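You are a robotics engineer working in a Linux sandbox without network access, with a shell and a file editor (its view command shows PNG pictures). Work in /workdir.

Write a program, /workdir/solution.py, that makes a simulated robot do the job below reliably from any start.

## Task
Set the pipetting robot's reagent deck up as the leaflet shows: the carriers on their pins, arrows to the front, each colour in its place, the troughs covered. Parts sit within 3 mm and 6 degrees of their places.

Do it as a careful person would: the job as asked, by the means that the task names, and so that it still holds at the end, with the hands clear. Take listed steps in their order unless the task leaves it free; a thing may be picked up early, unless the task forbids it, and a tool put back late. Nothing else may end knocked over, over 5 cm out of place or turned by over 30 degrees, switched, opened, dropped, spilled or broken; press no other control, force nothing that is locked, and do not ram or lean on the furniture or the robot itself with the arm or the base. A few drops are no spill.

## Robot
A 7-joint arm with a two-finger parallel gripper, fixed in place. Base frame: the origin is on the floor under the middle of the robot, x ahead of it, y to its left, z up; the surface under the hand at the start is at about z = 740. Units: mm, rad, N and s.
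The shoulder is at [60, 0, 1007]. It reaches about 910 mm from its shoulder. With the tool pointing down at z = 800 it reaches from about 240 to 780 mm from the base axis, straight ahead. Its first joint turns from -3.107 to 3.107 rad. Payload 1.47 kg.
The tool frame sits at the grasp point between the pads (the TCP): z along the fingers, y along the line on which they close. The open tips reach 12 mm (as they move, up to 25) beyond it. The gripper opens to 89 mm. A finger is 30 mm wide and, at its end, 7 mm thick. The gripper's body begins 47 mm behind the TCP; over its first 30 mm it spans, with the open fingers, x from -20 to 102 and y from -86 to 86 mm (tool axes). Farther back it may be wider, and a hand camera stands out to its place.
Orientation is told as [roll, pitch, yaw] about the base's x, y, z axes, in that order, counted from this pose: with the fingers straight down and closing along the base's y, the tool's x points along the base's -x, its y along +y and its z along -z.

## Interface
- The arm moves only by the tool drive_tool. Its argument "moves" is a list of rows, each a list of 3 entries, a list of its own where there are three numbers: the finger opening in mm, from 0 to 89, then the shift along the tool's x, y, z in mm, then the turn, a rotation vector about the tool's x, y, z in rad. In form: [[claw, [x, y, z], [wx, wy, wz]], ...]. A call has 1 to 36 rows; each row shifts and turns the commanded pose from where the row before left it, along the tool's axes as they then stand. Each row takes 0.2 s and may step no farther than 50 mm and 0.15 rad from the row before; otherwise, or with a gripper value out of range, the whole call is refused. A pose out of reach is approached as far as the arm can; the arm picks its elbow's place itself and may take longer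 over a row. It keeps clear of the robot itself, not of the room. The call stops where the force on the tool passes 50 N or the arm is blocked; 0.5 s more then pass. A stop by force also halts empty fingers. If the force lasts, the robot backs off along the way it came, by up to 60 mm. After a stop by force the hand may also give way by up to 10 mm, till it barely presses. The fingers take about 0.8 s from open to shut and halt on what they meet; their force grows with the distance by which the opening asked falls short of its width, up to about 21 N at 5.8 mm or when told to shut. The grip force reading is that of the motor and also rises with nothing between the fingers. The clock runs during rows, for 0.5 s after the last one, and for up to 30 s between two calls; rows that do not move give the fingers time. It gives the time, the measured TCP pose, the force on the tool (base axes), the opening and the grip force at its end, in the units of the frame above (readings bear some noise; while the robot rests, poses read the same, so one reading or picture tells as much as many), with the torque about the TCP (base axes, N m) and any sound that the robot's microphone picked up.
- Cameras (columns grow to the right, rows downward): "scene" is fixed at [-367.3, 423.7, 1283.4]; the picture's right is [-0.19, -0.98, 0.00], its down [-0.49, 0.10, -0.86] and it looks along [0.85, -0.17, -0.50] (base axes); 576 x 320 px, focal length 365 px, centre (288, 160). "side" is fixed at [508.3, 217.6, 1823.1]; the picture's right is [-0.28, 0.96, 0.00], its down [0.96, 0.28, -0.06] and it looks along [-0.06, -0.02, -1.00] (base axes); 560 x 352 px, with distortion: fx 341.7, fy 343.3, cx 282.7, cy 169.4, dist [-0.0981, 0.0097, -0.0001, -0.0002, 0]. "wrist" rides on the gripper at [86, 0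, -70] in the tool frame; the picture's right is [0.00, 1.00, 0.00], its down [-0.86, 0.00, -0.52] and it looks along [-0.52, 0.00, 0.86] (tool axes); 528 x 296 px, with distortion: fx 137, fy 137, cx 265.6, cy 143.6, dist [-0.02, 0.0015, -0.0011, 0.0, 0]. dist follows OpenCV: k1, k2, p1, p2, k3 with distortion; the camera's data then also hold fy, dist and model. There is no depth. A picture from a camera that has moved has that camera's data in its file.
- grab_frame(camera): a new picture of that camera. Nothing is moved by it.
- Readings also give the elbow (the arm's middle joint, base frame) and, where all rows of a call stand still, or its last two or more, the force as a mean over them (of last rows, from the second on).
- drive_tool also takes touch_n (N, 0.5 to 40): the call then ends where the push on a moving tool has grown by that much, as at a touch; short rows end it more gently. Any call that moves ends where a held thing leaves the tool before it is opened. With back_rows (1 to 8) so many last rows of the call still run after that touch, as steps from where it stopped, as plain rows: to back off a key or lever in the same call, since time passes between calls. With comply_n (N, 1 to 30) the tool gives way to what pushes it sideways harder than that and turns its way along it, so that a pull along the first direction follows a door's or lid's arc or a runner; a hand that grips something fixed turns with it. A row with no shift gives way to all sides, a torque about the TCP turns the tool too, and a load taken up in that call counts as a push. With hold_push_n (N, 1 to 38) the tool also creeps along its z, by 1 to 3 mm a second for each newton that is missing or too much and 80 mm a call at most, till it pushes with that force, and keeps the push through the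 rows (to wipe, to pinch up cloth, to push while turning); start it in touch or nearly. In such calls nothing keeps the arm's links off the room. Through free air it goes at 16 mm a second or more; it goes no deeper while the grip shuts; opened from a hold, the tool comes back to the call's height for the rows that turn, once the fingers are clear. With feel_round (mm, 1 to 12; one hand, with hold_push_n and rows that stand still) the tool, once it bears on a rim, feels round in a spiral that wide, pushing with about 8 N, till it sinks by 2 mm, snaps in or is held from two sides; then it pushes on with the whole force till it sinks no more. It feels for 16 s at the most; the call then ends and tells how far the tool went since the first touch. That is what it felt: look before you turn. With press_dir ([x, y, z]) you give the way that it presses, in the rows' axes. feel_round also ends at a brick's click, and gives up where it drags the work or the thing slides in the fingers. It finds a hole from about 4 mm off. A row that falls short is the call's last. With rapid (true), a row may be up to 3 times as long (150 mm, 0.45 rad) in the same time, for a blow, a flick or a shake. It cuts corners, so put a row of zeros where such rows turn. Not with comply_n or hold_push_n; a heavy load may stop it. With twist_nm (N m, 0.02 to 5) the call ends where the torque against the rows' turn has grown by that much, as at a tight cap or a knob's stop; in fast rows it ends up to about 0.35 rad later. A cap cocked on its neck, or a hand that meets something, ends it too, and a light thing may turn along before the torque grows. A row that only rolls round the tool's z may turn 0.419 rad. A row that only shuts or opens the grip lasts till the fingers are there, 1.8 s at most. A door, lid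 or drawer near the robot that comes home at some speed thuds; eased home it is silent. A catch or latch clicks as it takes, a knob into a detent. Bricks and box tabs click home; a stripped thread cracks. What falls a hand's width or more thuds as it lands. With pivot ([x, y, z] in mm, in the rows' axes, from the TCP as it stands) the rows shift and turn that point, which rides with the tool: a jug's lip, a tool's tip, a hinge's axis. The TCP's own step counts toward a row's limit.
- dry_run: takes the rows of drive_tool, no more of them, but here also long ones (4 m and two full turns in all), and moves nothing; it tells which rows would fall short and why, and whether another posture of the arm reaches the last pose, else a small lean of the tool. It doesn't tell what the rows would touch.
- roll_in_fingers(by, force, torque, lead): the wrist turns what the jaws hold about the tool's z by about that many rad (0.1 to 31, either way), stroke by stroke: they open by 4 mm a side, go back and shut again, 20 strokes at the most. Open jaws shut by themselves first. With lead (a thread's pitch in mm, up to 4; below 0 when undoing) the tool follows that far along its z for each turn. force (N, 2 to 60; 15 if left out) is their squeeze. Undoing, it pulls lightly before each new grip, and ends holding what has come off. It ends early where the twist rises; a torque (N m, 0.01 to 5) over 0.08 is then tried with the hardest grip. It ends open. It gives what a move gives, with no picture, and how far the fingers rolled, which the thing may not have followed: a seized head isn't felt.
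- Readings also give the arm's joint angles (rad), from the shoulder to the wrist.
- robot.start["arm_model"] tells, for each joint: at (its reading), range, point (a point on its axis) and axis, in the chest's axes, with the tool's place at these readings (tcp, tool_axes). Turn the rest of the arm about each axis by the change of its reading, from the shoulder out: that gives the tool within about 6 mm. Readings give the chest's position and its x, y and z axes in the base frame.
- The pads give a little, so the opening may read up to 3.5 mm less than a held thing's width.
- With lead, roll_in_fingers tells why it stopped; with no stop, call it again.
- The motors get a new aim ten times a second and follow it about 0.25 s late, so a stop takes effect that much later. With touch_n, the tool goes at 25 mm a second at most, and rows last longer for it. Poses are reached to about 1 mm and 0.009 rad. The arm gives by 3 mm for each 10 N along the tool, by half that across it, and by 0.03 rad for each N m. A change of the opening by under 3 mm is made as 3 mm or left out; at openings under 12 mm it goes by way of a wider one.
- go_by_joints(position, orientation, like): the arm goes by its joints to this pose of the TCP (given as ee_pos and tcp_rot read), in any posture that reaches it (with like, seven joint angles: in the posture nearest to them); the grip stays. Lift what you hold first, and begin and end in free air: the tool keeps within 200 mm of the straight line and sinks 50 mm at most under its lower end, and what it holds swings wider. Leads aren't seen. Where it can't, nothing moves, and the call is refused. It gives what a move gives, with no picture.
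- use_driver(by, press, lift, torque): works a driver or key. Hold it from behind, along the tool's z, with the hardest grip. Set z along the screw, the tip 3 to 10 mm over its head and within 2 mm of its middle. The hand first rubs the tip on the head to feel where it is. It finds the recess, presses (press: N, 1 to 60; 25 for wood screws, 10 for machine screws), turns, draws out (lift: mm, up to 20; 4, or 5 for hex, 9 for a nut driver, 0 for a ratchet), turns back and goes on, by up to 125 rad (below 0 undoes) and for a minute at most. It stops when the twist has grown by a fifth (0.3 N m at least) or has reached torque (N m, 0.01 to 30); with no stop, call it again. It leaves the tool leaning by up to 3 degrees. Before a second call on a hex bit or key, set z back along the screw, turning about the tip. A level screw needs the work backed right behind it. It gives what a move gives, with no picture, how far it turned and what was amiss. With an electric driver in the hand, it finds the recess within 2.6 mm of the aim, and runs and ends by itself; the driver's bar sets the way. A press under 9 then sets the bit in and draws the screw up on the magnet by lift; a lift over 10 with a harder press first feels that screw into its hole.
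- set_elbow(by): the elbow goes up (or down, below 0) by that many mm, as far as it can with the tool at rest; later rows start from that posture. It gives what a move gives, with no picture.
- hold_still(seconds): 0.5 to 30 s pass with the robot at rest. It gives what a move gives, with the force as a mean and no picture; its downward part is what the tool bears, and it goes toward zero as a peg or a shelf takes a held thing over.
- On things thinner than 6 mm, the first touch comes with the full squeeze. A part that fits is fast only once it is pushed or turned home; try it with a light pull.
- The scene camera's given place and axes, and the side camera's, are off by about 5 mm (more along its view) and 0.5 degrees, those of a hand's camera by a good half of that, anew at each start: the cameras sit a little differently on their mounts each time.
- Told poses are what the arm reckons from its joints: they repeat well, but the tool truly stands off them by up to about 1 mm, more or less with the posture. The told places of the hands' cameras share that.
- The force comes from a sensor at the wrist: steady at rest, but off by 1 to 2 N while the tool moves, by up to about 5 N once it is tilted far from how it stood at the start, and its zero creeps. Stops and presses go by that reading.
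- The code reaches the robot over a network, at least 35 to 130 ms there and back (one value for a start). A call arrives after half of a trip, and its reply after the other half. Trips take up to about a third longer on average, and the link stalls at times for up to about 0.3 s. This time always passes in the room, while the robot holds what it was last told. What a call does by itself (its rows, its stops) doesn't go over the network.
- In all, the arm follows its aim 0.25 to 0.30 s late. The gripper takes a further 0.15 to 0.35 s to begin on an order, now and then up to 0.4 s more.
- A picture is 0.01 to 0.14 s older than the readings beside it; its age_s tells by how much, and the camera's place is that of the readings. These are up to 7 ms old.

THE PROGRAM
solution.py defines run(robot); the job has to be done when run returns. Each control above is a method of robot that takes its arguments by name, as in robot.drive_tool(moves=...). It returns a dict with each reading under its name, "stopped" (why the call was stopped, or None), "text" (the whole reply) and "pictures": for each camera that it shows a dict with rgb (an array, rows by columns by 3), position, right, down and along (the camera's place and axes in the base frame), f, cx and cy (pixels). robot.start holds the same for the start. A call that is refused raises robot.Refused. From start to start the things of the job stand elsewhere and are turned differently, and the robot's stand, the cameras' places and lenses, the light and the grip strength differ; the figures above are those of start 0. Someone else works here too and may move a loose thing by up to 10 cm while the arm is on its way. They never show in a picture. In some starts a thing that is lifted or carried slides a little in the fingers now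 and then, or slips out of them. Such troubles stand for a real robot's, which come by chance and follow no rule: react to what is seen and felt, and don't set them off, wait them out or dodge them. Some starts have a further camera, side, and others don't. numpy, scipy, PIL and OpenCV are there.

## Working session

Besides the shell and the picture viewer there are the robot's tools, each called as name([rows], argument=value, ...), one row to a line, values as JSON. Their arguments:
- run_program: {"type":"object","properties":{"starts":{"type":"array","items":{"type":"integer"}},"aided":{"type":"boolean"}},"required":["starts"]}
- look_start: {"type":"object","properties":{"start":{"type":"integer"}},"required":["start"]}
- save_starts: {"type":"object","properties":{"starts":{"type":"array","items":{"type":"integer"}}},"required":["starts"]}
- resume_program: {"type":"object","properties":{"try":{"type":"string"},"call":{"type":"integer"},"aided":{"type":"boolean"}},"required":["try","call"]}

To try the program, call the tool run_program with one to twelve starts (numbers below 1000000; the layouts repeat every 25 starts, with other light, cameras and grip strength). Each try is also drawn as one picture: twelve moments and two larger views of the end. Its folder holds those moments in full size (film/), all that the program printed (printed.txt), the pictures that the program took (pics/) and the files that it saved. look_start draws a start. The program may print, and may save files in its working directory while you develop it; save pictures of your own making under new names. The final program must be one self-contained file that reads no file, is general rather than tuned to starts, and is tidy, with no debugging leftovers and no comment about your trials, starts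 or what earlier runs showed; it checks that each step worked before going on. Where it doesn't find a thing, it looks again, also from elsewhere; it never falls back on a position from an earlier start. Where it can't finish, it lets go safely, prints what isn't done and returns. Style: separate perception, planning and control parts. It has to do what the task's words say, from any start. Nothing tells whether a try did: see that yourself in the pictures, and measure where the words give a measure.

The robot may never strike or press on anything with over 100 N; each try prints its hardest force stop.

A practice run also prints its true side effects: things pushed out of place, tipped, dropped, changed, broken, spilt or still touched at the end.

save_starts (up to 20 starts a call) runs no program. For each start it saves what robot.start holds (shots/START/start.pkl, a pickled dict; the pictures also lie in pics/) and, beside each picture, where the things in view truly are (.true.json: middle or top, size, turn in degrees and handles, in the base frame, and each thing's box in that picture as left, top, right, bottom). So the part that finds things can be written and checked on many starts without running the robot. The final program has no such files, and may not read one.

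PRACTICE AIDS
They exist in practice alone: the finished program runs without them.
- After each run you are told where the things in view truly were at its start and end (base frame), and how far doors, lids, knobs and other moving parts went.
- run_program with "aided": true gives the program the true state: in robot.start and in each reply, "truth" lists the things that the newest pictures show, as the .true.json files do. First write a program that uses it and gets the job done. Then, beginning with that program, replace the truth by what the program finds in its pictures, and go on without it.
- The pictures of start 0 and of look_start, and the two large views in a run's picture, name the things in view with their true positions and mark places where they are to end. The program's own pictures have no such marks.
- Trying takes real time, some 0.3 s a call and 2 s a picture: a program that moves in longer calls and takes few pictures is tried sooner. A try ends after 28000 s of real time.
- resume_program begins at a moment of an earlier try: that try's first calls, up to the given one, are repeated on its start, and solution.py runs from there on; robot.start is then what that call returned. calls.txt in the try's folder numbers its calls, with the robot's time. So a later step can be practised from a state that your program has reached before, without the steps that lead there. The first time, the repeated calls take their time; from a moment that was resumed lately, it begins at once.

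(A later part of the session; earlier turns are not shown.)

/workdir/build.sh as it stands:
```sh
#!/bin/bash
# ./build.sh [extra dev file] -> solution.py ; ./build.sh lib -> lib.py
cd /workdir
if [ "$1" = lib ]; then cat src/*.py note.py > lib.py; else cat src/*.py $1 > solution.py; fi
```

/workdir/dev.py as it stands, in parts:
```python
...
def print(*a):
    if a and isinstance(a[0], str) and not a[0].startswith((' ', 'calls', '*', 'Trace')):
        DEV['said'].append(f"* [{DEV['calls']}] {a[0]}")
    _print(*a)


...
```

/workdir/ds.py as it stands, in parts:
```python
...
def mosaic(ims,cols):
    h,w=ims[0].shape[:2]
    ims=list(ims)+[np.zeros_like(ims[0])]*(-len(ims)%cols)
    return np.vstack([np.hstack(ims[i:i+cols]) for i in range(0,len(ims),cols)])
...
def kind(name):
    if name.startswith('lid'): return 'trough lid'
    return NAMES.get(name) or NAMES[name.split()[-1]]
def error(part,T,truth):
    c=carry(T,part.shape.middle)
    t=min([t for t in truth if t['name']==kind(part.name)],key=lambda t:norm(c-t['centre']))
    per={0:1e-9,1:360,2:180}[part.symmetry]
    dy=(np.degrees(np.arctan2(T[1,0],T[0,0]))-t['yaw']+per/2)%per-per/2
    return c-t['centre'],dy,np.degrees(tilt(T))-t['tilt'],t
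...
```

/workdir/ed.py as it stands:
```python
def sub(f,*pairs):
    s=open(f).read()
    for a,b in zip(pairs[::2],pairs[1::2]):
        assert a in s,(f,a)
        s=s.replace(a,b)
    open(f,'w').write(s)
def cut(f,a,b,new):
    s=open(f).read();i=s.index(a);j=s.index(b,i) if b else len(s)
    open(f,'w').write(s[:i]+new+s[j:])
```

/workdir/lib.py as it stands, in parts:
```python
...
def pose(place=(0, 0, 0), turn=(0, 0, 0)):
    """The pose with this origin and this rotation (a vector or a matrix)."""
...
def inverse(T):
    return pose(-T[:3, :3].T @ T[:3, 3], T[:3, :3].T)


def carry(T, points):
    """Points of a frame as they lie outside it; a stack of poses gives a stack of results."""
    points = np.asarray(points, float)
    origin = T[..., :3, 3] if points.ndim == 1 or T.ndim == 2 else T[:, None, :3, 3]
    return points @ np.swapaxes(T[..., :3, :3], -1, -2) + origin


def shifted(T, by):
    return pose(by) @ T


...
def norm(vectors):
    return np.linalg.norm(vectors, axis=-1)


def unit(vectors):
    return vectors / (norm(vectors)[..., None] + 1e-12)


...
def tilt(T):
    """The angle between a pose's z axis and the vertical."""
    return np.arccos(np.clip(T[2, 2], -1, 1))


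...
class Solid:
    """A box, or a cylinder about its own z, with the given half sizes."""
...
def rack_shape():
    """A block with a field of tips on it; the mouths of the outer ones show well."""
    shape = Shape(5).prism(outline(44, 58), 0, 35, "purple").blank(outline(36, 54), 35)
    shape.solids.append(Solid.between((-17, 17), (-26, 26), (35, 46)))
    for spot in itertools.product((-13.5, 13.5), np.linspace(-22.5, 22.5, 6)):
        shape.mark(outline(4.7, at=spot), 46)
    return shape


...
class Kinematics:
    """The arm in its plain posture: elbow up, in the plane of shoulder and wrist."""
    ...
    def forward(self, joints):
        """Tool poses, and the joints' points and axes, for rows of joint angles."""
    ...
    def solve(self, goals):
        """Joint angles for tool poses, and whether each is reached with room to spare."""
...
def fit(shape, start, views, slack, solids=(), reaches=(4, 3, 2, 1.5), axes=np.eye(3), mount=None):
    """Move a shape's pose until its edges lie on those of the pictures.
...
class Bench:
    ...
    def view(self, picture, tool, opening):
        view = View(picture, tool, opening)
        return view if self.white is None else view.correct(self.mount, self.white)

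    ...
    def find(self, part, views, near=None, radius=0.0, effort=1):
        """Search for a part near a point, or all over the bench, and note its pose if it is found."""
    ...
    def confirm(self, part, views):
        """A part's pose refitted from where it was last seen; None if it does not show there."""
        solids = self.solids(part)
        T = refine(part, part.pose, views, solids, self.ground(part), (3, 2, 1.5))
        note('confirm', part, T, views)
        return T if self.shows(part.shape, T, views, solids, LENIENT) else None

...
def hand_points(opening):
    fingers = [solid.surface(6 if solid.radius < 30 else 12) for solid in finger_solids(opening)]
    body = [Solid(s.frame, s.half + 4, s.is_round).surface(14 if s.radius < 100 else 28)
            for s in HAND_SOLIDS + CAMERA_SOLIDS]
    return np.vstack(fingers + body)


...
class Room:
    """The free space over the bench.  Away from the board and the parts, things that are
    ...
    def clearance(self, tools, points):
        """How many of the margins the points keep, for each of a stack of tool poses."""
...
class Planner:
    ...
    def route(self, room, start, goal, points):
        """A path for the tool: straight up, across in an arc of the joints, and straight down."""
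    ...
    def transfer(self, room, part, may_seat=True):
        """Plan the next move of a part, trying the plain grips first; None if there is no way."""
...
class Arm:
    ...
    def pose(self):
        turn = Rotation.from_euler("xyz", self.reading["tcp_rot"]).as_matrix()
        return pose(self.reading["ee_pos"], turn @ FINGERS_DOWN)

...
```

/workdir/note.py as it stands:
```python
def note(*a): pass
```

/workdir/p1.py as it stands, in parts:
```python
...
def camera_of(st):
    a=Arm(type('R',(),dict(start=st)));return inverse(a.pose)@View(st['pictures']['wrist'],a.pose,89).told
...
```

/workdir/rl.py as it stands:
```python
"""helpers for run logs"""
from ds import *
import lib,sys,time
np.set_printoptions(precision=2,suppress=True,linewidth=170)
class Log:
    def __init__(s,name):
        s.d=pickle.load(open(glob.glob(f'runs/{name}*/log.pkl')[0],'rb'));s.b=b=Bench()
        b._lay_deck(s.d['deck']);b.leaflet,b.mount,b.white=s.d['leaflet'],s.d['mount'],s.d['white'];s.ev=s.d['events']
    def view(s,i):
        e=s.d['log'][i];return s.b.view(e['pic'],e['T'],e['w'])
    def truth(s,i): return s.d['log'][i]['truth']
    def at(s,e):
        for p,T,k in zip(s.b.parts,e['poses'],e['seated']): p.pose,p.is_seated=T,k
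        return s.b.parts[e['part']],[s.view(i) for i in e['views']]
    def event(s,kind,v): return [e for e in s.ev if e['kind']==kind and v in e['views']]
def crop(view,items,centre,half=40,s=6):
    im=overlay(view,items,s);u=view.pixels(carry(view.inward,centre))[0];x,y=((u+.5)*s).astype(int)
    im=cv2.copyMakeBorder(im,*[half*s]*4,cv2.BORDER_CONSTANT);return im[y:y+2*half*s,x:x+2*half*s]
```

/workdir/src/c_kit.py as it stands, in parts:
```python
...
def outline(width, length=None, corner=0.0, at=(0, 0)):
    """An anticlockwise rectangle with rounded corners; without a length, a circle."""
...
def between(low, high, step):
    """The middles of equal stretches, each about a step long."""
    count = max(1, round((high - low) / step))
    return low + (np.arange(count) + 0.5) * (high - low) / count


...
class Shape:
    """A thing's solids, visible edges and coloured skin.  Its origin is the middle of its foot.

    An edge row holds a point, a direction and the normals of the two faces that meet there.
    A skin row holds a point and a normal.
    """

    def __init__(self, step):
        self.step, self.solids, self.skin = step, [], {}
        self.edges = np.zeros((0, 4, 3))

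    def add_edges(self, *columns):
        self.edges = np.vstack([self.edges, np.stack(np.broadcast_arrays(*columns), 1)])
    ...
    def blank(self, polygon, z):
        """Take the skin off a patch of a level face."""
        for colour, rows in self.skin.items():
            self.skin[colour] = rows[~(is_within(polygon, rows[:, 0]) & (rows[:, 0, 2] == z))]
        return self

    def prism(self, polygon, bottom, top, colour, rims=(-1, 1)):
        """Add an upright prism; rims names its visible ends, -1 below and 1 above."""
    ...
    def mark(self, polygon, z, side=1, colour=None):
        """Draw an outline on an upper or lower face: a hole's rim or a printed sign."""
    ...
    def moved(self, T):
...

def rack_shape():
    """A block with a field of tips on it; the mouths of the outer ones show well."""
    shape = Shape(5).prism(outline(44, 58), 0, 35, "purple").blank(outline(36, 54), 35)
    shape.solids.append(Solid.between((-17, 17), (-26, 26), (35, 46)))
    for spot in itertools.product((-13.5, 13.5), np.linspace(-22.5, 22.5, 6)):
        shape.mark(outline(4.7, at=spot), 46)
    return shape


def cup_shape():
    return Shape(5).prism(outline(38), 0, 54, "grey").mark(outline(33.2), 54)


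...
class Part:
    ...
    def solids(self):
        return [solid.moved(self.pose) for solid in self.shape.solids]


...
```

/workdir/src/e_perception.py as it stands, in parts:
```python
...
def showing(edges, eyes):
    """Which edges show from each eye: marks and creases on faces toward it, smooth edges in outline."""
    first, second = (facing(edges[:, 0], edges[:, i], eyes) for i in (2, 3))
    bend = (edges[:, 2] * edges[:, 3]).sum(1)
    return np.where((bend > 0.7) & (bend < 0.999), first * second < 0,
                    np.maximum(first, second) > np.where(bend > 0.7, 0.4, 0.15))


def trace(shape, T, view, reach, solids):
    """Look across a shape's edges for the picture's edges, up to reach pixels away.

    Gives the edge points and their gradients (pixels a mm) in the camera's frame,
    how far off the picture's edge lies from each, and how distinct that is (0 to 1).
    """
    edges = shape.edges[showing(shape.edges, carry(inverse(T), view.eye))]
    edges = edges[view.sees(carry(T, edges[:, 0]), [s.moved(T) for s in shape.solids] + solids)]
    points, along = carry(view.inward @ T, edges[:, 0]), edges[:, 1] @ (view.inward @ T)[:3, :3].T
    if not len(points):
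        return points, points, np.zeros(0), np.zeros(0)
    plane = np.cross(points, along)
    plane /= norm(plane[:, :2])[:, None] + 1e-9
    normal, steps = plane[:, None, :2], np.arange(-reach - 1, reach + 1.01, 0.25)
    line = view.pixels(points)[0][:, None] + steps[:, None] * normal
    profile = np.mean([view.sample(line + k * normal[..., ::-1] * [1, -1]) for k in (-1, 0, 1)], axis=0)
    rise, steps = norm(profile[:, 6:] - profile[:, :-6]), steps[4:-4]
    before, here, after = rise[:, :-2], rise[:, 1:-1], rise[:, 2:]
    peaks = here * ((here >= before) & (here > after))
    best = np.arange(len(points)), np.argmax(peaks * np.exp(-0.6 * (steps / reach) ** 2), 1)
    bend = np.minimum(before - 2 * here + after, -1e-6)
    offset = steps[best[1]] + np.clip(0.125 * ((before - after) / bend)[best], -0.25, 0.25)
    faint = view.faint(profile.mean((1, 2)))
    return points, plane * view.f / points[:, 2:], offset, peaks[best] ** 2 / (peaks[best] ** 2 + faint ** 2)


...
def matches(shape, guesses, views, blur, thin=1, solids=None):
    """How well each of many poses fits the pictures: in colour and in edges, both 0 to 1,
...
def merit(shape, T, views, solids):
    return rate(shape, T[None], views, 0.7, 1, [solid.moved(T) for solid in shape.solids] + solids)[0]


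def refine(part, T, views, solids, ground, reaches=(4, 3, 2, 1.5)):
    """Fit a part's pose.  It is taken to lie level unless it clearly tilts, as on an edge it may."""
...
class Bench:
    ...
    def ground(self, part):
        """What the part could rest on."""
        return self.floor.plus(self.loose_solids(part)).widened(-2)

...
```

```bash
cd /workdir && export OMP_NUM_THREADS=1 OPENBLAS_NUM_THREADS=1 && cat > q9.py <<'E'
"""replay find / confirm events: q9.py filter log..."""
from rl import *
import collections,resource
info={}
lib.note=lambda k,*a: info.__setitem__(k,a)
st=collections.defaultdict(list);rng=np.random.default_rng(1);t0=time.time()
for name in sys.argv[2:]:
  L=Log(name);cache={};view=L.view
  def cached(i):
    for k in list(cache)[:-16]: del cache[k]
    cache[i]=cache.pop(i,None) or view(i);return cache[i]
  L.view=cached
  for e in L.ev:
    if e['kind']=='in hand' or e['T'] is None or sys.argv[1] not in L.b.parts[e['part']].name+'.' or not e['views']: continue
    p,Vs=L.at(e);truth=[t for i in e['views'][::-1] for t in L.truth(i)];old=p.pose
    if e['kind']=='find':
        ok=L.b.find(p,Vs,None if old is None else p.middle,130);T=info['find'][1]
    else:
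        ok=L.b.confirm(p,Vs) is not None;T=info['confirm'][1]
    s=np.ravel(info['shows'])
    try:d,dy,dt,t=error(p,T,truth)
    except Exception: continue
    key=(e['kind'],kind(p.name));st[key].append(np.r_[norm(d),abs(dt),s])
    if not ok or norm(d)>(2.2 if e['kind']=='find' else 5) or abs(dt)>3 and e['kind']=='find': print(name[4:],e['kind'],e['views'][:3],p.name,ok,d.round(1),f'{dy:.0f} {dt:.0f} true tilt',t['tilt'],s)
    if e['kind']=='confirm' and norm(d)<3:
        a=rng.uniform(0,7);p.pose=shifted(old,rng.uniform(12,60)*np.array([np.cos(a),np.sin(a),0]));T=L.b.confirm(p,Vs)
        if T is not None and norm(carry(T,p.shape.middle)-p.middle)<7: print('  FALSE confirm',p.name,e['views'],(p.pose-old)[:2,3],np.ravel(info['shows']))
for k,a in sorted(st.items()):
    a=np.array(a);print(k,len(a),'err',np.percentile(a[:,0],[50,90]).round(1),'c',np.percentile(a[:,2],[0,10,50]),'e',np.percentile(a[:,3],[0,10,50]))
print(time.time()-t0,resource.getrusage(0).ru_maxrss/1e3)
E
python q9.py rack 011_start203 011_start205 011_start221 009 > o1.txt & 
sed -i 's/^        shape.mark(outline(4.7, at=spot), 46)/        pass/' lib.py; sleep 1; python q9.py rack 011_start203 011_start205 011_start221 009 > o2.txt; wait; cat o1.txt o2.txt
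```

```text
  FALSE confirm tip rack [61] [-10.14  -8.64] [ 0.6   0.28 48.  ]
start221 confirm [49] tip rack True [2.6 4.4 3.6] -1 0 true tilt 0 [ 0.82  0.46 50.  ]
start221 find [110, 111] tip rack True [ 2.7  2.  -1.4] 0 7 true tilt 0 [ 0.72  0.39 57.  ]
 confirm [250, 251] tip rack True [ 0.2 -0.8 14.4] -1 0 true tilt 0 [ 0.63  0.27 66.  ]
 confirm [345] tip rack True [-5.2 -4.8  9. ] -1 0 true tilt 0 [ 0.37  0.27 46.  ]
 confirm [348] tip rack True [ 1.9 -0.1 16.9] -2 7 true tilt 0 [ 0.6   0.36 56.  ]
 confirm [351] tip rack True [-3.4 -1.4 22.3] 1 9 true tilt 0 [ 0.43  0.37 56.  ]
 find [356, 357, 358] tip rack True [-0.1  0.4 14.9] -1 0 true tilt 0 [ 0.59  0.27 76.  ]
 find [356, 357, 358] tip rack True [-0.1  0.4 14.9] -1 0 true tilt 0 [ 0.59  0.27 76.  ]
 confirm [365] tip rack True [-1.3  1.8 15.6] -0 6 true tilt 0 [ 0.54  0.3  56.  ]
 confirm [368] tip rack True [-0.2  3.7 17.6] -0 0 true tilt 0 [ 0.56  0.25 56.  ]
 find [372, 373, 374] tip rack True [-0.1  0.2 14.3] -0 0 true tilt 0 [ 0.58  0.28 76.  ]
 confirm [382] tip rack True [ 2.1 -0.7 17.4] -2 6 true tilt 0 [ 0.61  0.35 56.  ]
 confirm [384] tip rack True [ 1.7 -1.1 15.4] -2 0 true tilt 0 [ 0.56  0.28 56.  ]
 confirm [387] tip rack True [-4.8  1.1 19.5] 0 0 true tilt 0 [ 0.38  0.31 56.  ]
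 confirm [390] tip rack True [-4.5  1.4 20.7] -0 10 true tilt 0 [ 0.4   0.39 57.  ]
('confirm', 'pipette tip rack') 49 err [ 1.6 17.1] c [0.37 0.55 0.81] e [0.25 0.31 0.43]
('find', 'pipette tip rack') 32 err [1.1 3.4] c [0.53 0.59 0.73] e [0.27 0.28 0.39]
42.2307608127594 488.42
  FALSE confirm tip rack [61] [-10.14  -8.64] [ 0.6   0.28 48.  ]
start221 confirm [49] tip rack True [2.6 4.4 3.6] -1 0 true tilt 0 [ 0.82  0.46 50.  ]
start221 find [110, 111] tip rack True [ 2.7  2.  -1.4] 0 7 true tilt 0 [ 0.72  0.39 57.  ]
 confirm [250, 251] tip rack True [ 0.2 -0.8 14.4] -1 0 true tilt 0 [ 0.63  0.27 66.  ]
 confirm [345] tip rack True [-5.2 -4.8  9. ] -1 0 true tilt 0 [ 0.37  0.27 46.  ]
 confirm [348] tip rack True [ 1.9 -0.1 16.9] -2 7 true tilt 0 [ 0.6   0.36 56.  ]
 confirm [351] tip rack True [-3.4 -1.4 22.3] 1 9 true tilt 0 [ 0.43  0.37 56.  ]
 find [356, 357, 358] tip rack True [-0.1  0.4 14.9] -1 0 true tilt 0 [ 0.59  0.27 76.  ]
 find [356, 357, 358] tip rack True [-0.1  0.4 14.9] -1 0 true tilt 0 [ 0.59  0.27 76.  ]
 confirm [365] tip rack True [-1.3  1.8 15.6] -0 6 true tilt 0 [ 0.54  0.3  56.  ]
 confirm [368] tip rack True [-0.2  3.7 17.6] -0 0 true tilt 0 [ 0.56  0.25 56.  ]
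 find [372, 373, 374] tip rack True [-0.1  0.2 14.3] -0 0 true tilt 0 [ 0.58  0.28 76.  ]
 confirm [382] tip rack True [ 2.1 -0.7 17.4] -2 6 true tilt 0 [ 0.61  0.35 56.  ]
 confirm [384] tip rack True [ 1.7 -1.1 15.4] -2 0 true tilt 0 [ 0.56  0.28 56.  ]
 confirm [387] tip rack True [-4.8  1.1 19.5] 0 0 true tilt 0 [ 0.38  0.31 56.  ]
 confirm [390] tip rack True [-4.5  1.4 20.7] -0 10 true tilt 0 [ 0.4   0.39 57.  ]
('confirm', 'pipette tip rack') 49 err [ 1.6 17.1] c [0.37 0.55 0.81] e [0.25 0.31 0.43]
('find', 'pipette tip rack') 32 err [1.1 3.4] c [0.53 0.59 0.73] e [0.27 0.28 0.39]
41.781604290008545 488.668
```

```bash
cd /workdir && export OMP_NUM_THREADS=1 OPENBLAS_NUM_THREADS=1 && ./build.sh lib; python q9.py rack 011_start203 011_start205 011_start221 009 | grep -v "^ confirm"
```

```text
start205 find [131, 132, 133] tip rack False [-0.3 -0.4 -0.7] 1 0 true tilt 0 [  0.76   0.24 115.  ]
start221 confirm [49] tip rack True [2.  3.8 2.8] -2 0 true tilt 0 [  0.81   0.26 122.  ]
 find [356, 357, 358] tip rack False [ 0.1  0.3 15. ] -1 0 true tilt 0 [  0.59   0.18 148.  ]
 find [356, 357, 358] tip rack False [-1.2 -3.1 19.9] 5 8 true tilt 0 [  0.64   0.18 138.  ]
 find [363, 364] tip rack False [-0.9  0.6 -0.6] 0 0 true tilt 0 [  0.71   0.25 121.  ]
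 find [369, 370, 371] tip rack False [-0.9  0.7 -0.5] -0 0 true tilt 0 [  0.67   0.24 114.  ]
 find [372, 373, 374] tip rack False [ 0.3 -2.2 17.3] 1 4 true tilt 0 [  0.66   0.18 137.  ]
('confirm', 'pipette tip rack') 49 err [ 1.8 14.1] c [0.37 0.54 0.8 ] e [0.13 0.17 0.29]
('find', 'pipette tip rack') 32 err [1.2 2.1] c [0.48 0.64 0.73] e [0.18 0.24 0.29]
48.777442932128906 486.744
```

```bash
cd /workdir && export OMP_NUM_THREADS=1 OPENBLAS_NUM_THREADS=1 && python - <<'E'
from ed import *
cut('src/c_kit.py','def rack_shape','def cup_shape','''def rack_shape():
    """A block with a field of tips on it; the mouths of the outer ones show well."""
    shape, mouths = Shape(5).prism(outline(44, 58), 0, 35, "purple").blank(outline(36, 54), 35), Shape(5)
    for spot in itertools.product((-13.5, 13.5), np.linspace(-22.5, 22.5, 6)):
        mouths.mark(outline(4.7, at=spot), 46)
    shape.solids.append(Solid.between((-17, 17), (-26, 26), (35, 46)))
    shape.details = mouths.edges
    return shape


''')
sub('src/c_kit.py','        self.edges = np.zeros((0, 4, 3))','        self.edges = self.details = np.zeros((0, 4, 3))',
'''    A skin row holds a point and a normal.''','''    Details are edges that help a close fit but are too fine to search by.
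    A skin row holds a point and a normal.''')
sub('src/e_perception.py','''    edges = shape.edges[showing(shape.edges, carry(inverse(T), view.eye))]
''','''    edges = np.vstack([shape.edges, shape.details])
    edges = edges[showing(edges, carry(inverse(T), view.eye))]
''')
E
./build.sh lib; python q9.py . 011_start203 011_start205 > o1.txt & python q9.py . 011_start221 > o2.txt; wait; cat o1.txt o2.txt
```

```text
  FALSE confirm trough carrier [18] [-10.14  -8.64] [  0.7    0.26 143.  ]
  FALSE confirm tip carrier [31] [-20.18 -15.25] [  0.69   0.2  155.  ]
  FALSE confirm used tip cup [50, 51] [13.42 -6.72] [ 0.71  0.18 76.  ]
start203 find [75, 76] yellow vial True [ 0.1 -0.7  2.5] 0 0 true tilt 0 [ 0.82  0.59 52.  ]
start203 confirm [84] used tip cup True [-2.6 -0.8 -6.8] 0 0 true tilt 0 [ 0.53  0.53 65.  ]
start205 confirm [24] vial carrier False [ -7.5 -28.7   0.6] -4 3 true tilt 0 [  0.37  -0.08 128.  ]
  FALSE confirm white trough [39] [-21.49 -21.81] [  0.32   0.18 105.  ]
start205 confirm [85] used tip cup True [ 0.9 -5.  -1.8] 0 0 true tilt 0 [ 0.62  0.31 52.  ]
start205 confirm [108] used tip cup True [ 4.3 -7.4 -3.2] -0 0 true tilt 0 [ 0.8   0.37 55.  ]
start205 confirm [110] used tip cup True [ 3.4 -4.7 -0.2] -0 0 true tilt 0 [ 0.7   0.32 42.  ]
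('confirm', 'dye vial') 85 err [1.1 2.3] c [0.49 0.59 0.73] e [0.32 0.38 0.46]
('confirm', 'pipette tip rack') 20 err [1.8 2.7] c [0.57 0.7  0.82] e [0.31 0.37 0.44]
('confirm', 'reagent trough') 18 err [0.6 1.8] c [0.62 0.65 0.76] e [0.35 0.41 0.56]
('confirm', 'tip carrier') 8 err [1.  1.2] c [0.71 0.8  0.85] e [0.52 0.59 0.64]
('confirm', 'trough carrier') 4 err [0.4 0.5] c [0.83 0.83 0.84] e [0.52 0.52 0.55]
('confirm', 'trough lid') 18 err [1.  3.5] c [0.74 0.77 0.84] e [0.4  0.44 0.51]
('confirm', 'used tip cup') 33 err [0.9 5.3] c [0.53 0.67 0.78] e [0.19 0.32 0.46]
('confirm', 'vial carrier') 7 err [ 0.8 12.7] c [0.37 0.59 0.9 ] e [-0.08  0.33  0.68]
('find', 'dye vial') 38 err [0.6 1. ] c [0.57 0.6  0.67] e [0.35 0.46 0.51]
('find', 'pipette tip rack') 8 err [1.  1.9] c [0.69 0.71 0.75] e [0.34 0.35 0.43]
('find', 'reagent trough') 12 err [0.6 0.8] c [0.81 0.82 0.85] e [0.51 0.52 0.57]
('find', 'tip carrier') 6 err [0.9 1.1] c [0.93 0.93 0.94] e [0.6  0.6  0.62]
('find', 'trough carrier') 6 err [0.7 1. ] c [0.8  0.81 0.86] e [0.48 0.49 0.56]
('find', 'trough lid') 17 err [0.9 1.2] c [0.67 0.89 0.92] e [0.38 0.45 0.56]
('find', 'used tip cup') 9 err [0.8 1.5] c [0.73 0.74 0.79] e [0.41 0.45 0.5 ]
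('find', 'vial carrier') 8 err [0.8 1.3] c [0.84 0.91 0.95] e [0.61 0.64 0.69]
156.90249395370483 367.004
start221 confirm [44] lid of the white trough True [ 0.1 -3.2 -5.4] -3 -1 true tilt 35 [  0.85   0.5  104.  ]
start221 confirm [49] lid of the white trough True [ 2.1 -2.4 -5.2] -2 1 true tilt 35 [  0.93   0.51 105.  ]
start221 confirm [49] tip rack True [2.  3.8 2.8] -2 0 true tilt 0 [ 0.81  0.45 50.  ]
start221 confirm [86] used tip cup False [0.8 0.9 0.4] 0 0 true tilt 0 [ 0.53  0.08 45.  ]
start221 find [86] used tip cup False [105.4 -20.   40.7] -0 90 true tilt 0 [ 0.76  0.23 73.  ]
  FALSE confirm green vial [92] [30.41 18.21] [ 0.3   0.26 58.  ]
start221 find [110, 111] tip rack True [2.4 0.7 3.4] -1 7 true tilt 0 [ 0.72  0.37 57.  ]
('confirm', 'dye vial') 28 err [1.6 2.5] c [0.59 0.62 0.78] e [0.34 0.4  0.48]
('confirm', 'pipette tip rack') 13 err [1.8 2.9] c [0.62 0.7  0.81] e [0.35 0.35 0.41]
('confirm', 'reagent trough') 9 err [1.2 1.3] c [0.59 0.61 0.73] e [0.43 0.51 0.57]
('confirm', 'tip carrier') 5 err [1.1 1.2] c [0.77 0.77 0.84] e [0.6  0.61 0.62]
('confirm', 'trough carrier') 2 err [0.8 0.9] c [0.79 0.8  0.82] e [0.48 0.49 0.54]
('confirm', 'trough lid') 11 err [1.9 6.1] c [0.74 0.75 0.88] e [0.39 0.42 0.5 ]
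('confirm', 'used tip cup') 13 err [1.2 2.4] c [0.53 0.67 0.78] e [0.08 0.35 0.47]
('confirm', 'vial carrier') 5 err [1.  1.2] c [0.69 0.69 0.75] e [0.64 0.65 0.67]
('find', 'dye vial') 17 err [1.  1.3] c [0.58 0.59 0.7 ] e [0.34 0.45 0.5 ]
('find', 'pipette tip rack') 5 err [1.3 3.3] c [0.7  0.71 0.73] e [0.34 0.35 0.37]
('find', 'reagent trough') 6 err [1.1 1.3] c [0.77 0.8  0.85] e [0.52 0.54 0.58]
('find', 'tip carrier') 3 err [1.  1.3] c [0.93 0.93 0.94] e [0.6  0.61 0.66]
('find', 'trough carrier') 6 err [1.2 1.3] c [0.72 0.75 0.8 ] e [0.52 0.56 0.63]
('find', 'trough lid') 8 err [1.  1.4] c [0.77 0.86 0.93] e [0.42 0.43 0.54]
('find', 'used tip cup') 5 err [ 1.2 69.4] c [0.74 0.75 0.78] e [0.23 0.33 0.51]
('find', 'vial carrier') 3 err [1.2 1.3] c [0.87 0.88 0.95] e [0.61 0.62 0.68]
78.52113246917725 323.892
```

```bash
cd /workdir && export OMP_NUM_THREADS=1 OPENBLAS_NUM_THREADS=1 && cat > q10.py <<'E'
from rl import *
L=Log('011_start221');e=L.event('find',110)[0];p,Vs=L.at(e);b=L.b
t=[t for t in L.truth(110) if t['name']=='pipette tip rack'][0];s=p.shape;Tt=pose(t['centre'],Z*np.radians(t['yaw']))@pose(-s.middle)
so=b.solids(p);g=b.ground(p)
def rep(n,T):print(n,(carry(T,s.middle)-t['centre']).round(1),np.degrees(tilt(T)).round(),np.round(np.ravel(matches(s,T[None],Vs,.7,1,so+[x.moved(T) for x in s.solids])),2),merit(s,T,Vs,so).round(2))
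rep('true',Tt);rep('old',p.pose);rep('ref true',refine(p,Tt,Vs,so,g));rep('ref old',refine(p,p.pose,Vs,so,g))
rep('flatfit',fit(s,Tt,Vs,[5,5,5,0,0,.1],so,(1.5,1.5)))
rep('freefit',fit(s,Tt,Vs,[5,5,5,.15,.15,.1],so,(1.5,1.5)))
b.find(p,Vs,p.middle,130);rep('find',p.pose)
cv2.imwrite('v/a.png',mosaic([crop(V,[(s,T)],np.array(t['centre']),44,6) for T in (Tt,p.pose) for V in Vs],2))
E
python q10.py
```

```text
true [0. 0. 0.] 0.0 [ 0.74  0.29 34.  ] 1.45
old [1.1 0.8 0.7] 0.0 [ 0.75  0.39 34.  ] 1.92
ref true [-0.3 -0.3  0.6] 4.0 [ 0.73  0.28 49.  ] 1.67
ref old [ 1.8  1.  -0.3] 0.0 [ 0.74  0.38 34.  ] 1.84
flatfit [-0.2  0.3 -0.2] 0.0 [ 0.74  0.25 34.  ] 1.3
freefit [ 0.7  0.3 -0.1] 2.0 [ 0.75  0.31 34.  ] 1.56
find [2.4 1.1 4.4] 9.0 [ 0.76  0.35 57.  ] 2.28
```

View /workdir/v/a.png

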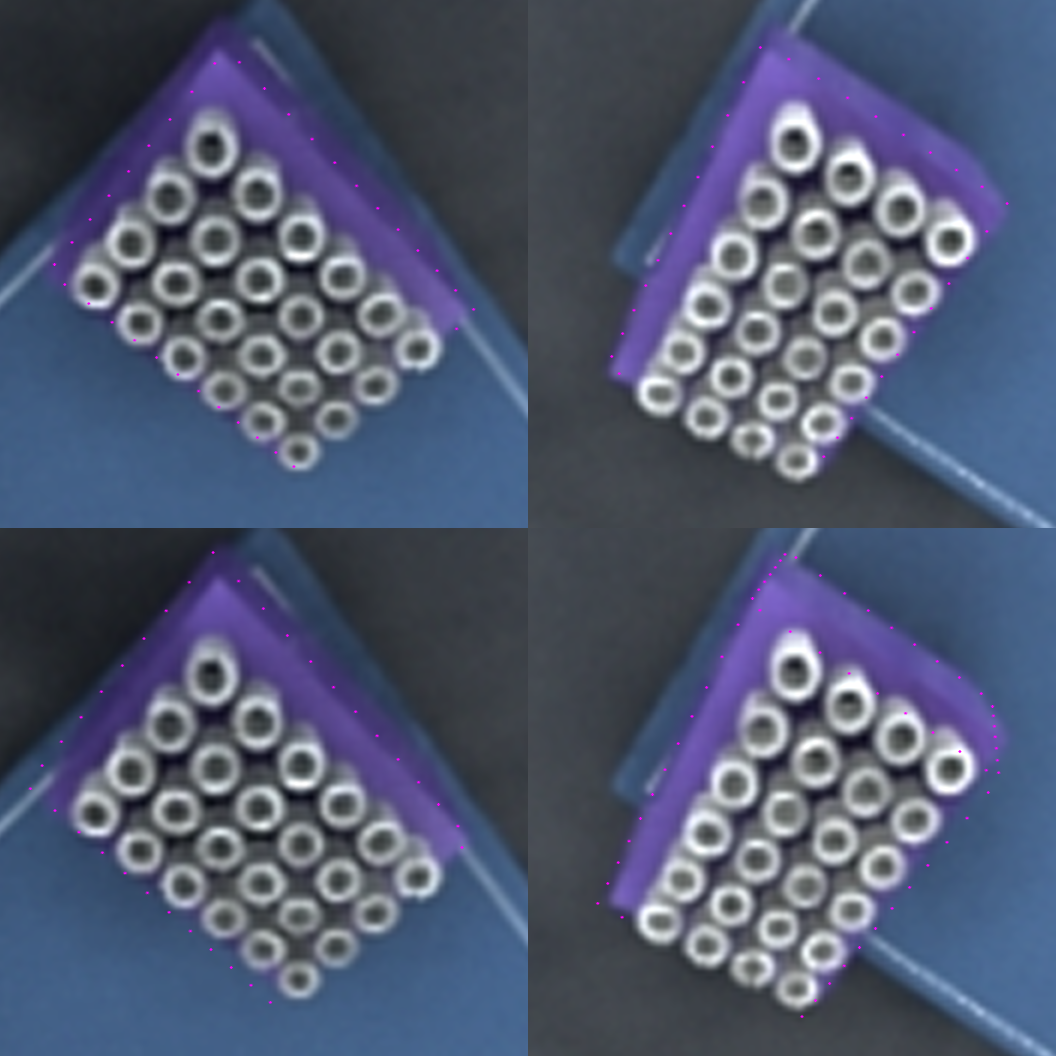

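```bash
cd /workdir && export OMP_NUM_THREADS=1 OPENBLAS_NUM_THREADS=1 && cat > q10.py <<'E'
from rl import *
from p1 import camera_of
L=Log('011_start221');out=[]
for e in L.ev:
    if e['kind']=='find' and len(e['views'])==2:
        p,Vs=L.at(e);s=[unit(carry(e['T'],p.shape.middle)-V.eye) for V in Vs]
        out.append(tuple(int(np.degrees(np.arccos(x))) for x in (-s[0][2],-s[1][2],s[0]@s[1])))
print(out)
print([(i,e['call'],e['j'].round(1)) for i,e in enumerate(L.d['log']) if abs(e['j'][2])>.8])
e=[e for e in L.ev if e['kind']=='confirm' or e['kind']=='find' and len(e['views'])==2][0];p,Vs=L.at(e);p.pose=e['T'];b=L.b
st=L.d['start'];pl=Planner(Kinematics(st),b,camera_of(st));room=Room(b,p);plan=pl.transfer(room,p)
print('leaflet',carry(inverse(b.deck),b.leaflet[:3,3]),'pick',carry(inverse(b.deck),plan.pick[:3,3]),plan.pick[:3,0],plan.pick[:3,2],plan.opening)
hover=plan.pick@pose((0,0,-60));pts=np.vstack([hand_points(89),hand_points(plan.opening)]);start=Vs[-1].tool
print(pl.route(room,start,hover,pts) is None,pl.kinematics.solve([start,hover]))
for h in(0,25,55,95,150,220):
    least=740+85+h;ends=np.array([shifted(T,Z*max(0,least-carry(T,pts)[:,2].min())) for T in(start,hover)]);print(h,room.clearance(ends,pts),pl.kinematics.solve(ends)[1])
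E
python q10.py
```

```text
[(21, 21, 33), (21, 21, 33), (7, 36, 38), (7, 36, 38), (7, 36, 41), (7, 36, 38), (21, 21, 33), (21, 21, 33), (7, 36, 39), (22, 21, 42), (7, 35, 38), (21, 21, 38), (22, 36, 45), (6, 36, 41), (7, 36, 41), (6, 36, 39), (7, 36, 39), (37, 36, 56), (22, 22, 34), (22, 36, 46), (22, 22, 34), (21, 19, 32), (8, 36, 38), (22, 22, 34), (36, 36, 56), (22, 36, 38), (6, 37, 38), (21, 21, 33), (21, 20, 34), (20, 20, 33), (21, 21, 32)]
[(88, 272, array([-0.3,  0.2,  0.8,  2.3, -0.2,  0.7,  0.1])), (89, 280, array([-0.5, -0. ,  0.8,  2.5,  0.2,  0.6, -1.2])), (91, 287, array([ 1.5, -1.4, -2. ,  2.9, -3.1,  0.8,  1.4])), (92, 289, array([ 1.4, -2. , -2.3,  2.8, -3.1,  0.9,  0.8])), (93, 293, array([ 1.7, -1.5, -1.4,  1.7, -1. ,  2. ,  1. ]))]
leaflet [  5.44 176.41   0.  ] pick [-390.05   33.14   36.67] [-0.87 -0.43 -0.26] [ 0.23  0.11 -0.97] 49.963285126554446
True (array([[ 0.59,  0.19,  0.  ,  2.07,  0.14,  0.99,  0.81],
       [ 0.6 ,  0.08,  0.  ,  2.47, -0.11,  0.33, -2.9 ]]), array([ True, False]))
0 [5 5] [ True False]
25 [5 5] [ True False]
55 [5 5] [ True False]
95 [5 5] [ True False]
150 [5 5] [ True False]
220 [5 5] [ True False]
```

```bash
cd /workdir && export OMP_NUM_THREADS=1 OPENBLAS_NUM_THREADS=1 && cat > q10.py <<'E'
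from rl import *
from p1 import camera_of
L=Log('011_start221');st=L.d['start'];K=Kinematics(st);print(K.limits.T)
for i in range(84,96):
    e=L.d['log'][i];T=e['T'];print(i,e['call'],e['j'].round(2),K.solve([T])[0][0].round(2),T[:3,3].round(),T[:3,2].round(2),'elbow',K.forward(e['j'][None])[1][0,3].round())
E
python q10.py; grep -E "^  \[2[6-9][0-9]\]" runs/011_start221/printed.txt | cut -c1-160; sed -n 280,296p runs/011_start221/calls.txt
```

```text
[[-3.05 -2.02 -3.05 -0.05 -3.05 -1.66 -3.05]
 [ 3.05  2.06  3.05  3.16  3.05  3.11  3.05]]
84 260 [-1.05  0.75  0.05  1.32 -0.17  1.18 -0.83] [-1.02  0.75  0.    1.32 -0.13  1.17 -0.85] [ 366. -550.  839.] [-0.15  0.02 -0.99] elbow [ 180. -206. 1186.]
85 262 [-0.9   0.76 -0.15  1.3   0.24  1.19  0.79] [-1.01  0.75  0.    1.31  0.13  1.18  0.85] [ 419. -519.  841.] [ 0.05  0.14 -0.99] elbow [ 202. -193. 1184.]
86 266 [-1.28  0.83  0.4   1.29 -0.34  1.09 -2.41] [-1.02  0.79  0.    1.3  -0.    1.05 -2.58] [ 405. -559.  827.] [ 0.  0. -1.] elbow [ 150. -233. 1168.]
87 268 [-1.27  0.92  0.38  1.31 -0.36  0.98 -2.4 ] [-1.02  0.88  0.    1.33 -0.    0.94 -2.58] [ 405. -559.  767.] [ 0.  0. -1.] elbow [ 155. -245. 1146.]
88 272 [-0.32  0.22  0.81  2.32 -0.24  0.68  0.14] [ 0.49  0.15  0.    2.32  0.01  0.66 -0.04] [453. 210. 822.] [ 0.    0.01 -1.  ] elbow [ 165.    5. 1286.]
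89 280 [-0.46 -0.    0.81  2.47  0.15  0.63 -1.16] [ 0.35 -0.    0.    2.47  0.14  0.63 -1.15] [447. 153. 840.] [ 0.02  0.1  -0.99] elbow [ 108.   19. 1300.]
90 283 [0.37 0.27 0.01 2.04 0.31 1.13 0.62] [0.39 0.27 0.   2.04 0.31 1.13 0.61] [443. 220. 850.] [-0.36  0.16 -0.92] elbow [ 180.   48. 1275.]
91 287 [ 1.48 -1.42 -2.04  2.95 -3.06  0.78  1.36] [ 0.44  0.7   0.    2.98 -0.07 -1.58 -0.04] [390. 173. 806.] [ 0.75  0.43 -0.5 ] elbow [  79. -296. 1027.]
92 289 [ 1.39 -1.98 -2.3   2.77 -3.06  0.89  0.8 ] [ 0.45  0.79  0.    2.78 -0.06 -1.47 -0.03] [435. 198. 776.] [ 0.75  0.43 -0.5 ] elbow [  53. -257.  857.]
93 293 [ 1.75 -1.48 -1.41  1.74 -1.    2.02  1.02] [-0.36  0.37  0.    1.84  0.08  1.45  0.14] [ 460. -129.  867.] [-0.43  0.25 -0.87] elbow [ 162. -277. 1043.]
94 301 [-0.29 -0.11 -0.03  2.42 -0.16  0.93 -0.82] [-0.32 -0.11  0.    2.42 -0.15  0.93 -0.82] [ 411. -141.  879.] [-0.12 -0.09 -0.99] elbow [  78.   -7. 1304.]
95 303 [-0.32 -0.11  0.04  2.41  0.16  0.94  0.82] [-0.28 -0.11  0.    2.41  0.15  0.93  0.83] [431. -83. 880.] [-0.05  0.14 -0.99] elbow [  79.   -4. 1304.]
  [262] find green vial v[84, 85] @[439. -20.   8.] ERR [ 1.2  0.3 -0.5] yaw 0 tilt 90/89 c0.84 e0.54 n53
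  [262] plan green vial PARK w18 lean 0.00->0.00 tw 0 grip [ 0. 19. 30.] cost 4.81
  [266] confirm used tip cup v[86] @[361. -27.  35.] ERR [0.8 0.9 0.4] yaw 0 tilt 0/0 c0.53 e0.08 n45
  [266] find used tip cup v[86] @[367. -31.  37.] ERR [-3.4 -5.1  2.2] yaw -0 tilt 18/0 c0.52 e0.67 n67
  [266] NEIGHBOUR used tip cup 7.6
  [272] in hand green vial v[88] @[-330.   29.   62.] ERR [1.  0.8 0.1] yaw -0 tilt 90/90 slid [-0.1 -0.3  1. ] 0.000 [0.8 1.  1.1 0.9 0.9 0.8] c0.42 e0.30 n30
  [273] lowered short -0.4 f [0.3, -0.4, 2.0] None
  [283] find green vial v[89, 90] @[-329.   30.   16.] ERR [ 0.4  1.  -1.1] yaw 0 tilt 90/89 c0.84 e0.51 n60
  [283] plan green vial seat w18 lean 1.05->0.52 tw 0 grip [ 0. 20. 54.] cost 2.64
  [293] in hand green vial v[93] @[ -0.  17. 103.] ERR [-1.2  0.  -1. ] yaw -0 tilt 0/1 slid [ 0.  -0.1  0.4] -0.000 [1.1 1.1 1.  1.2 1.1 1. ] c0.42 e0.36 n38
  [294] lowered short -0.2 f [-1.3, 0.1, 2.5] None
280 668.0 s grab_frame
281 672.4 s drive_tool
282 673.9 s go_by_joints
283 674.0 s grab_frame
284 677.0 s drive_tool
285 679.0 s drive_tool
286 686.1 s drive_tool
287 686.2 s grab_frame
288 689.9 s drive_tool
289 690.0 s grab_frame
290 691.9 s drive_tool
291 693.8 s drive_tool
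292 699.7 s drive_tool
293 699.8 s grab_frame
294 704.0 s drive_tool
295 705.9 s drive_tool
296 707.5 s drive_tool
```

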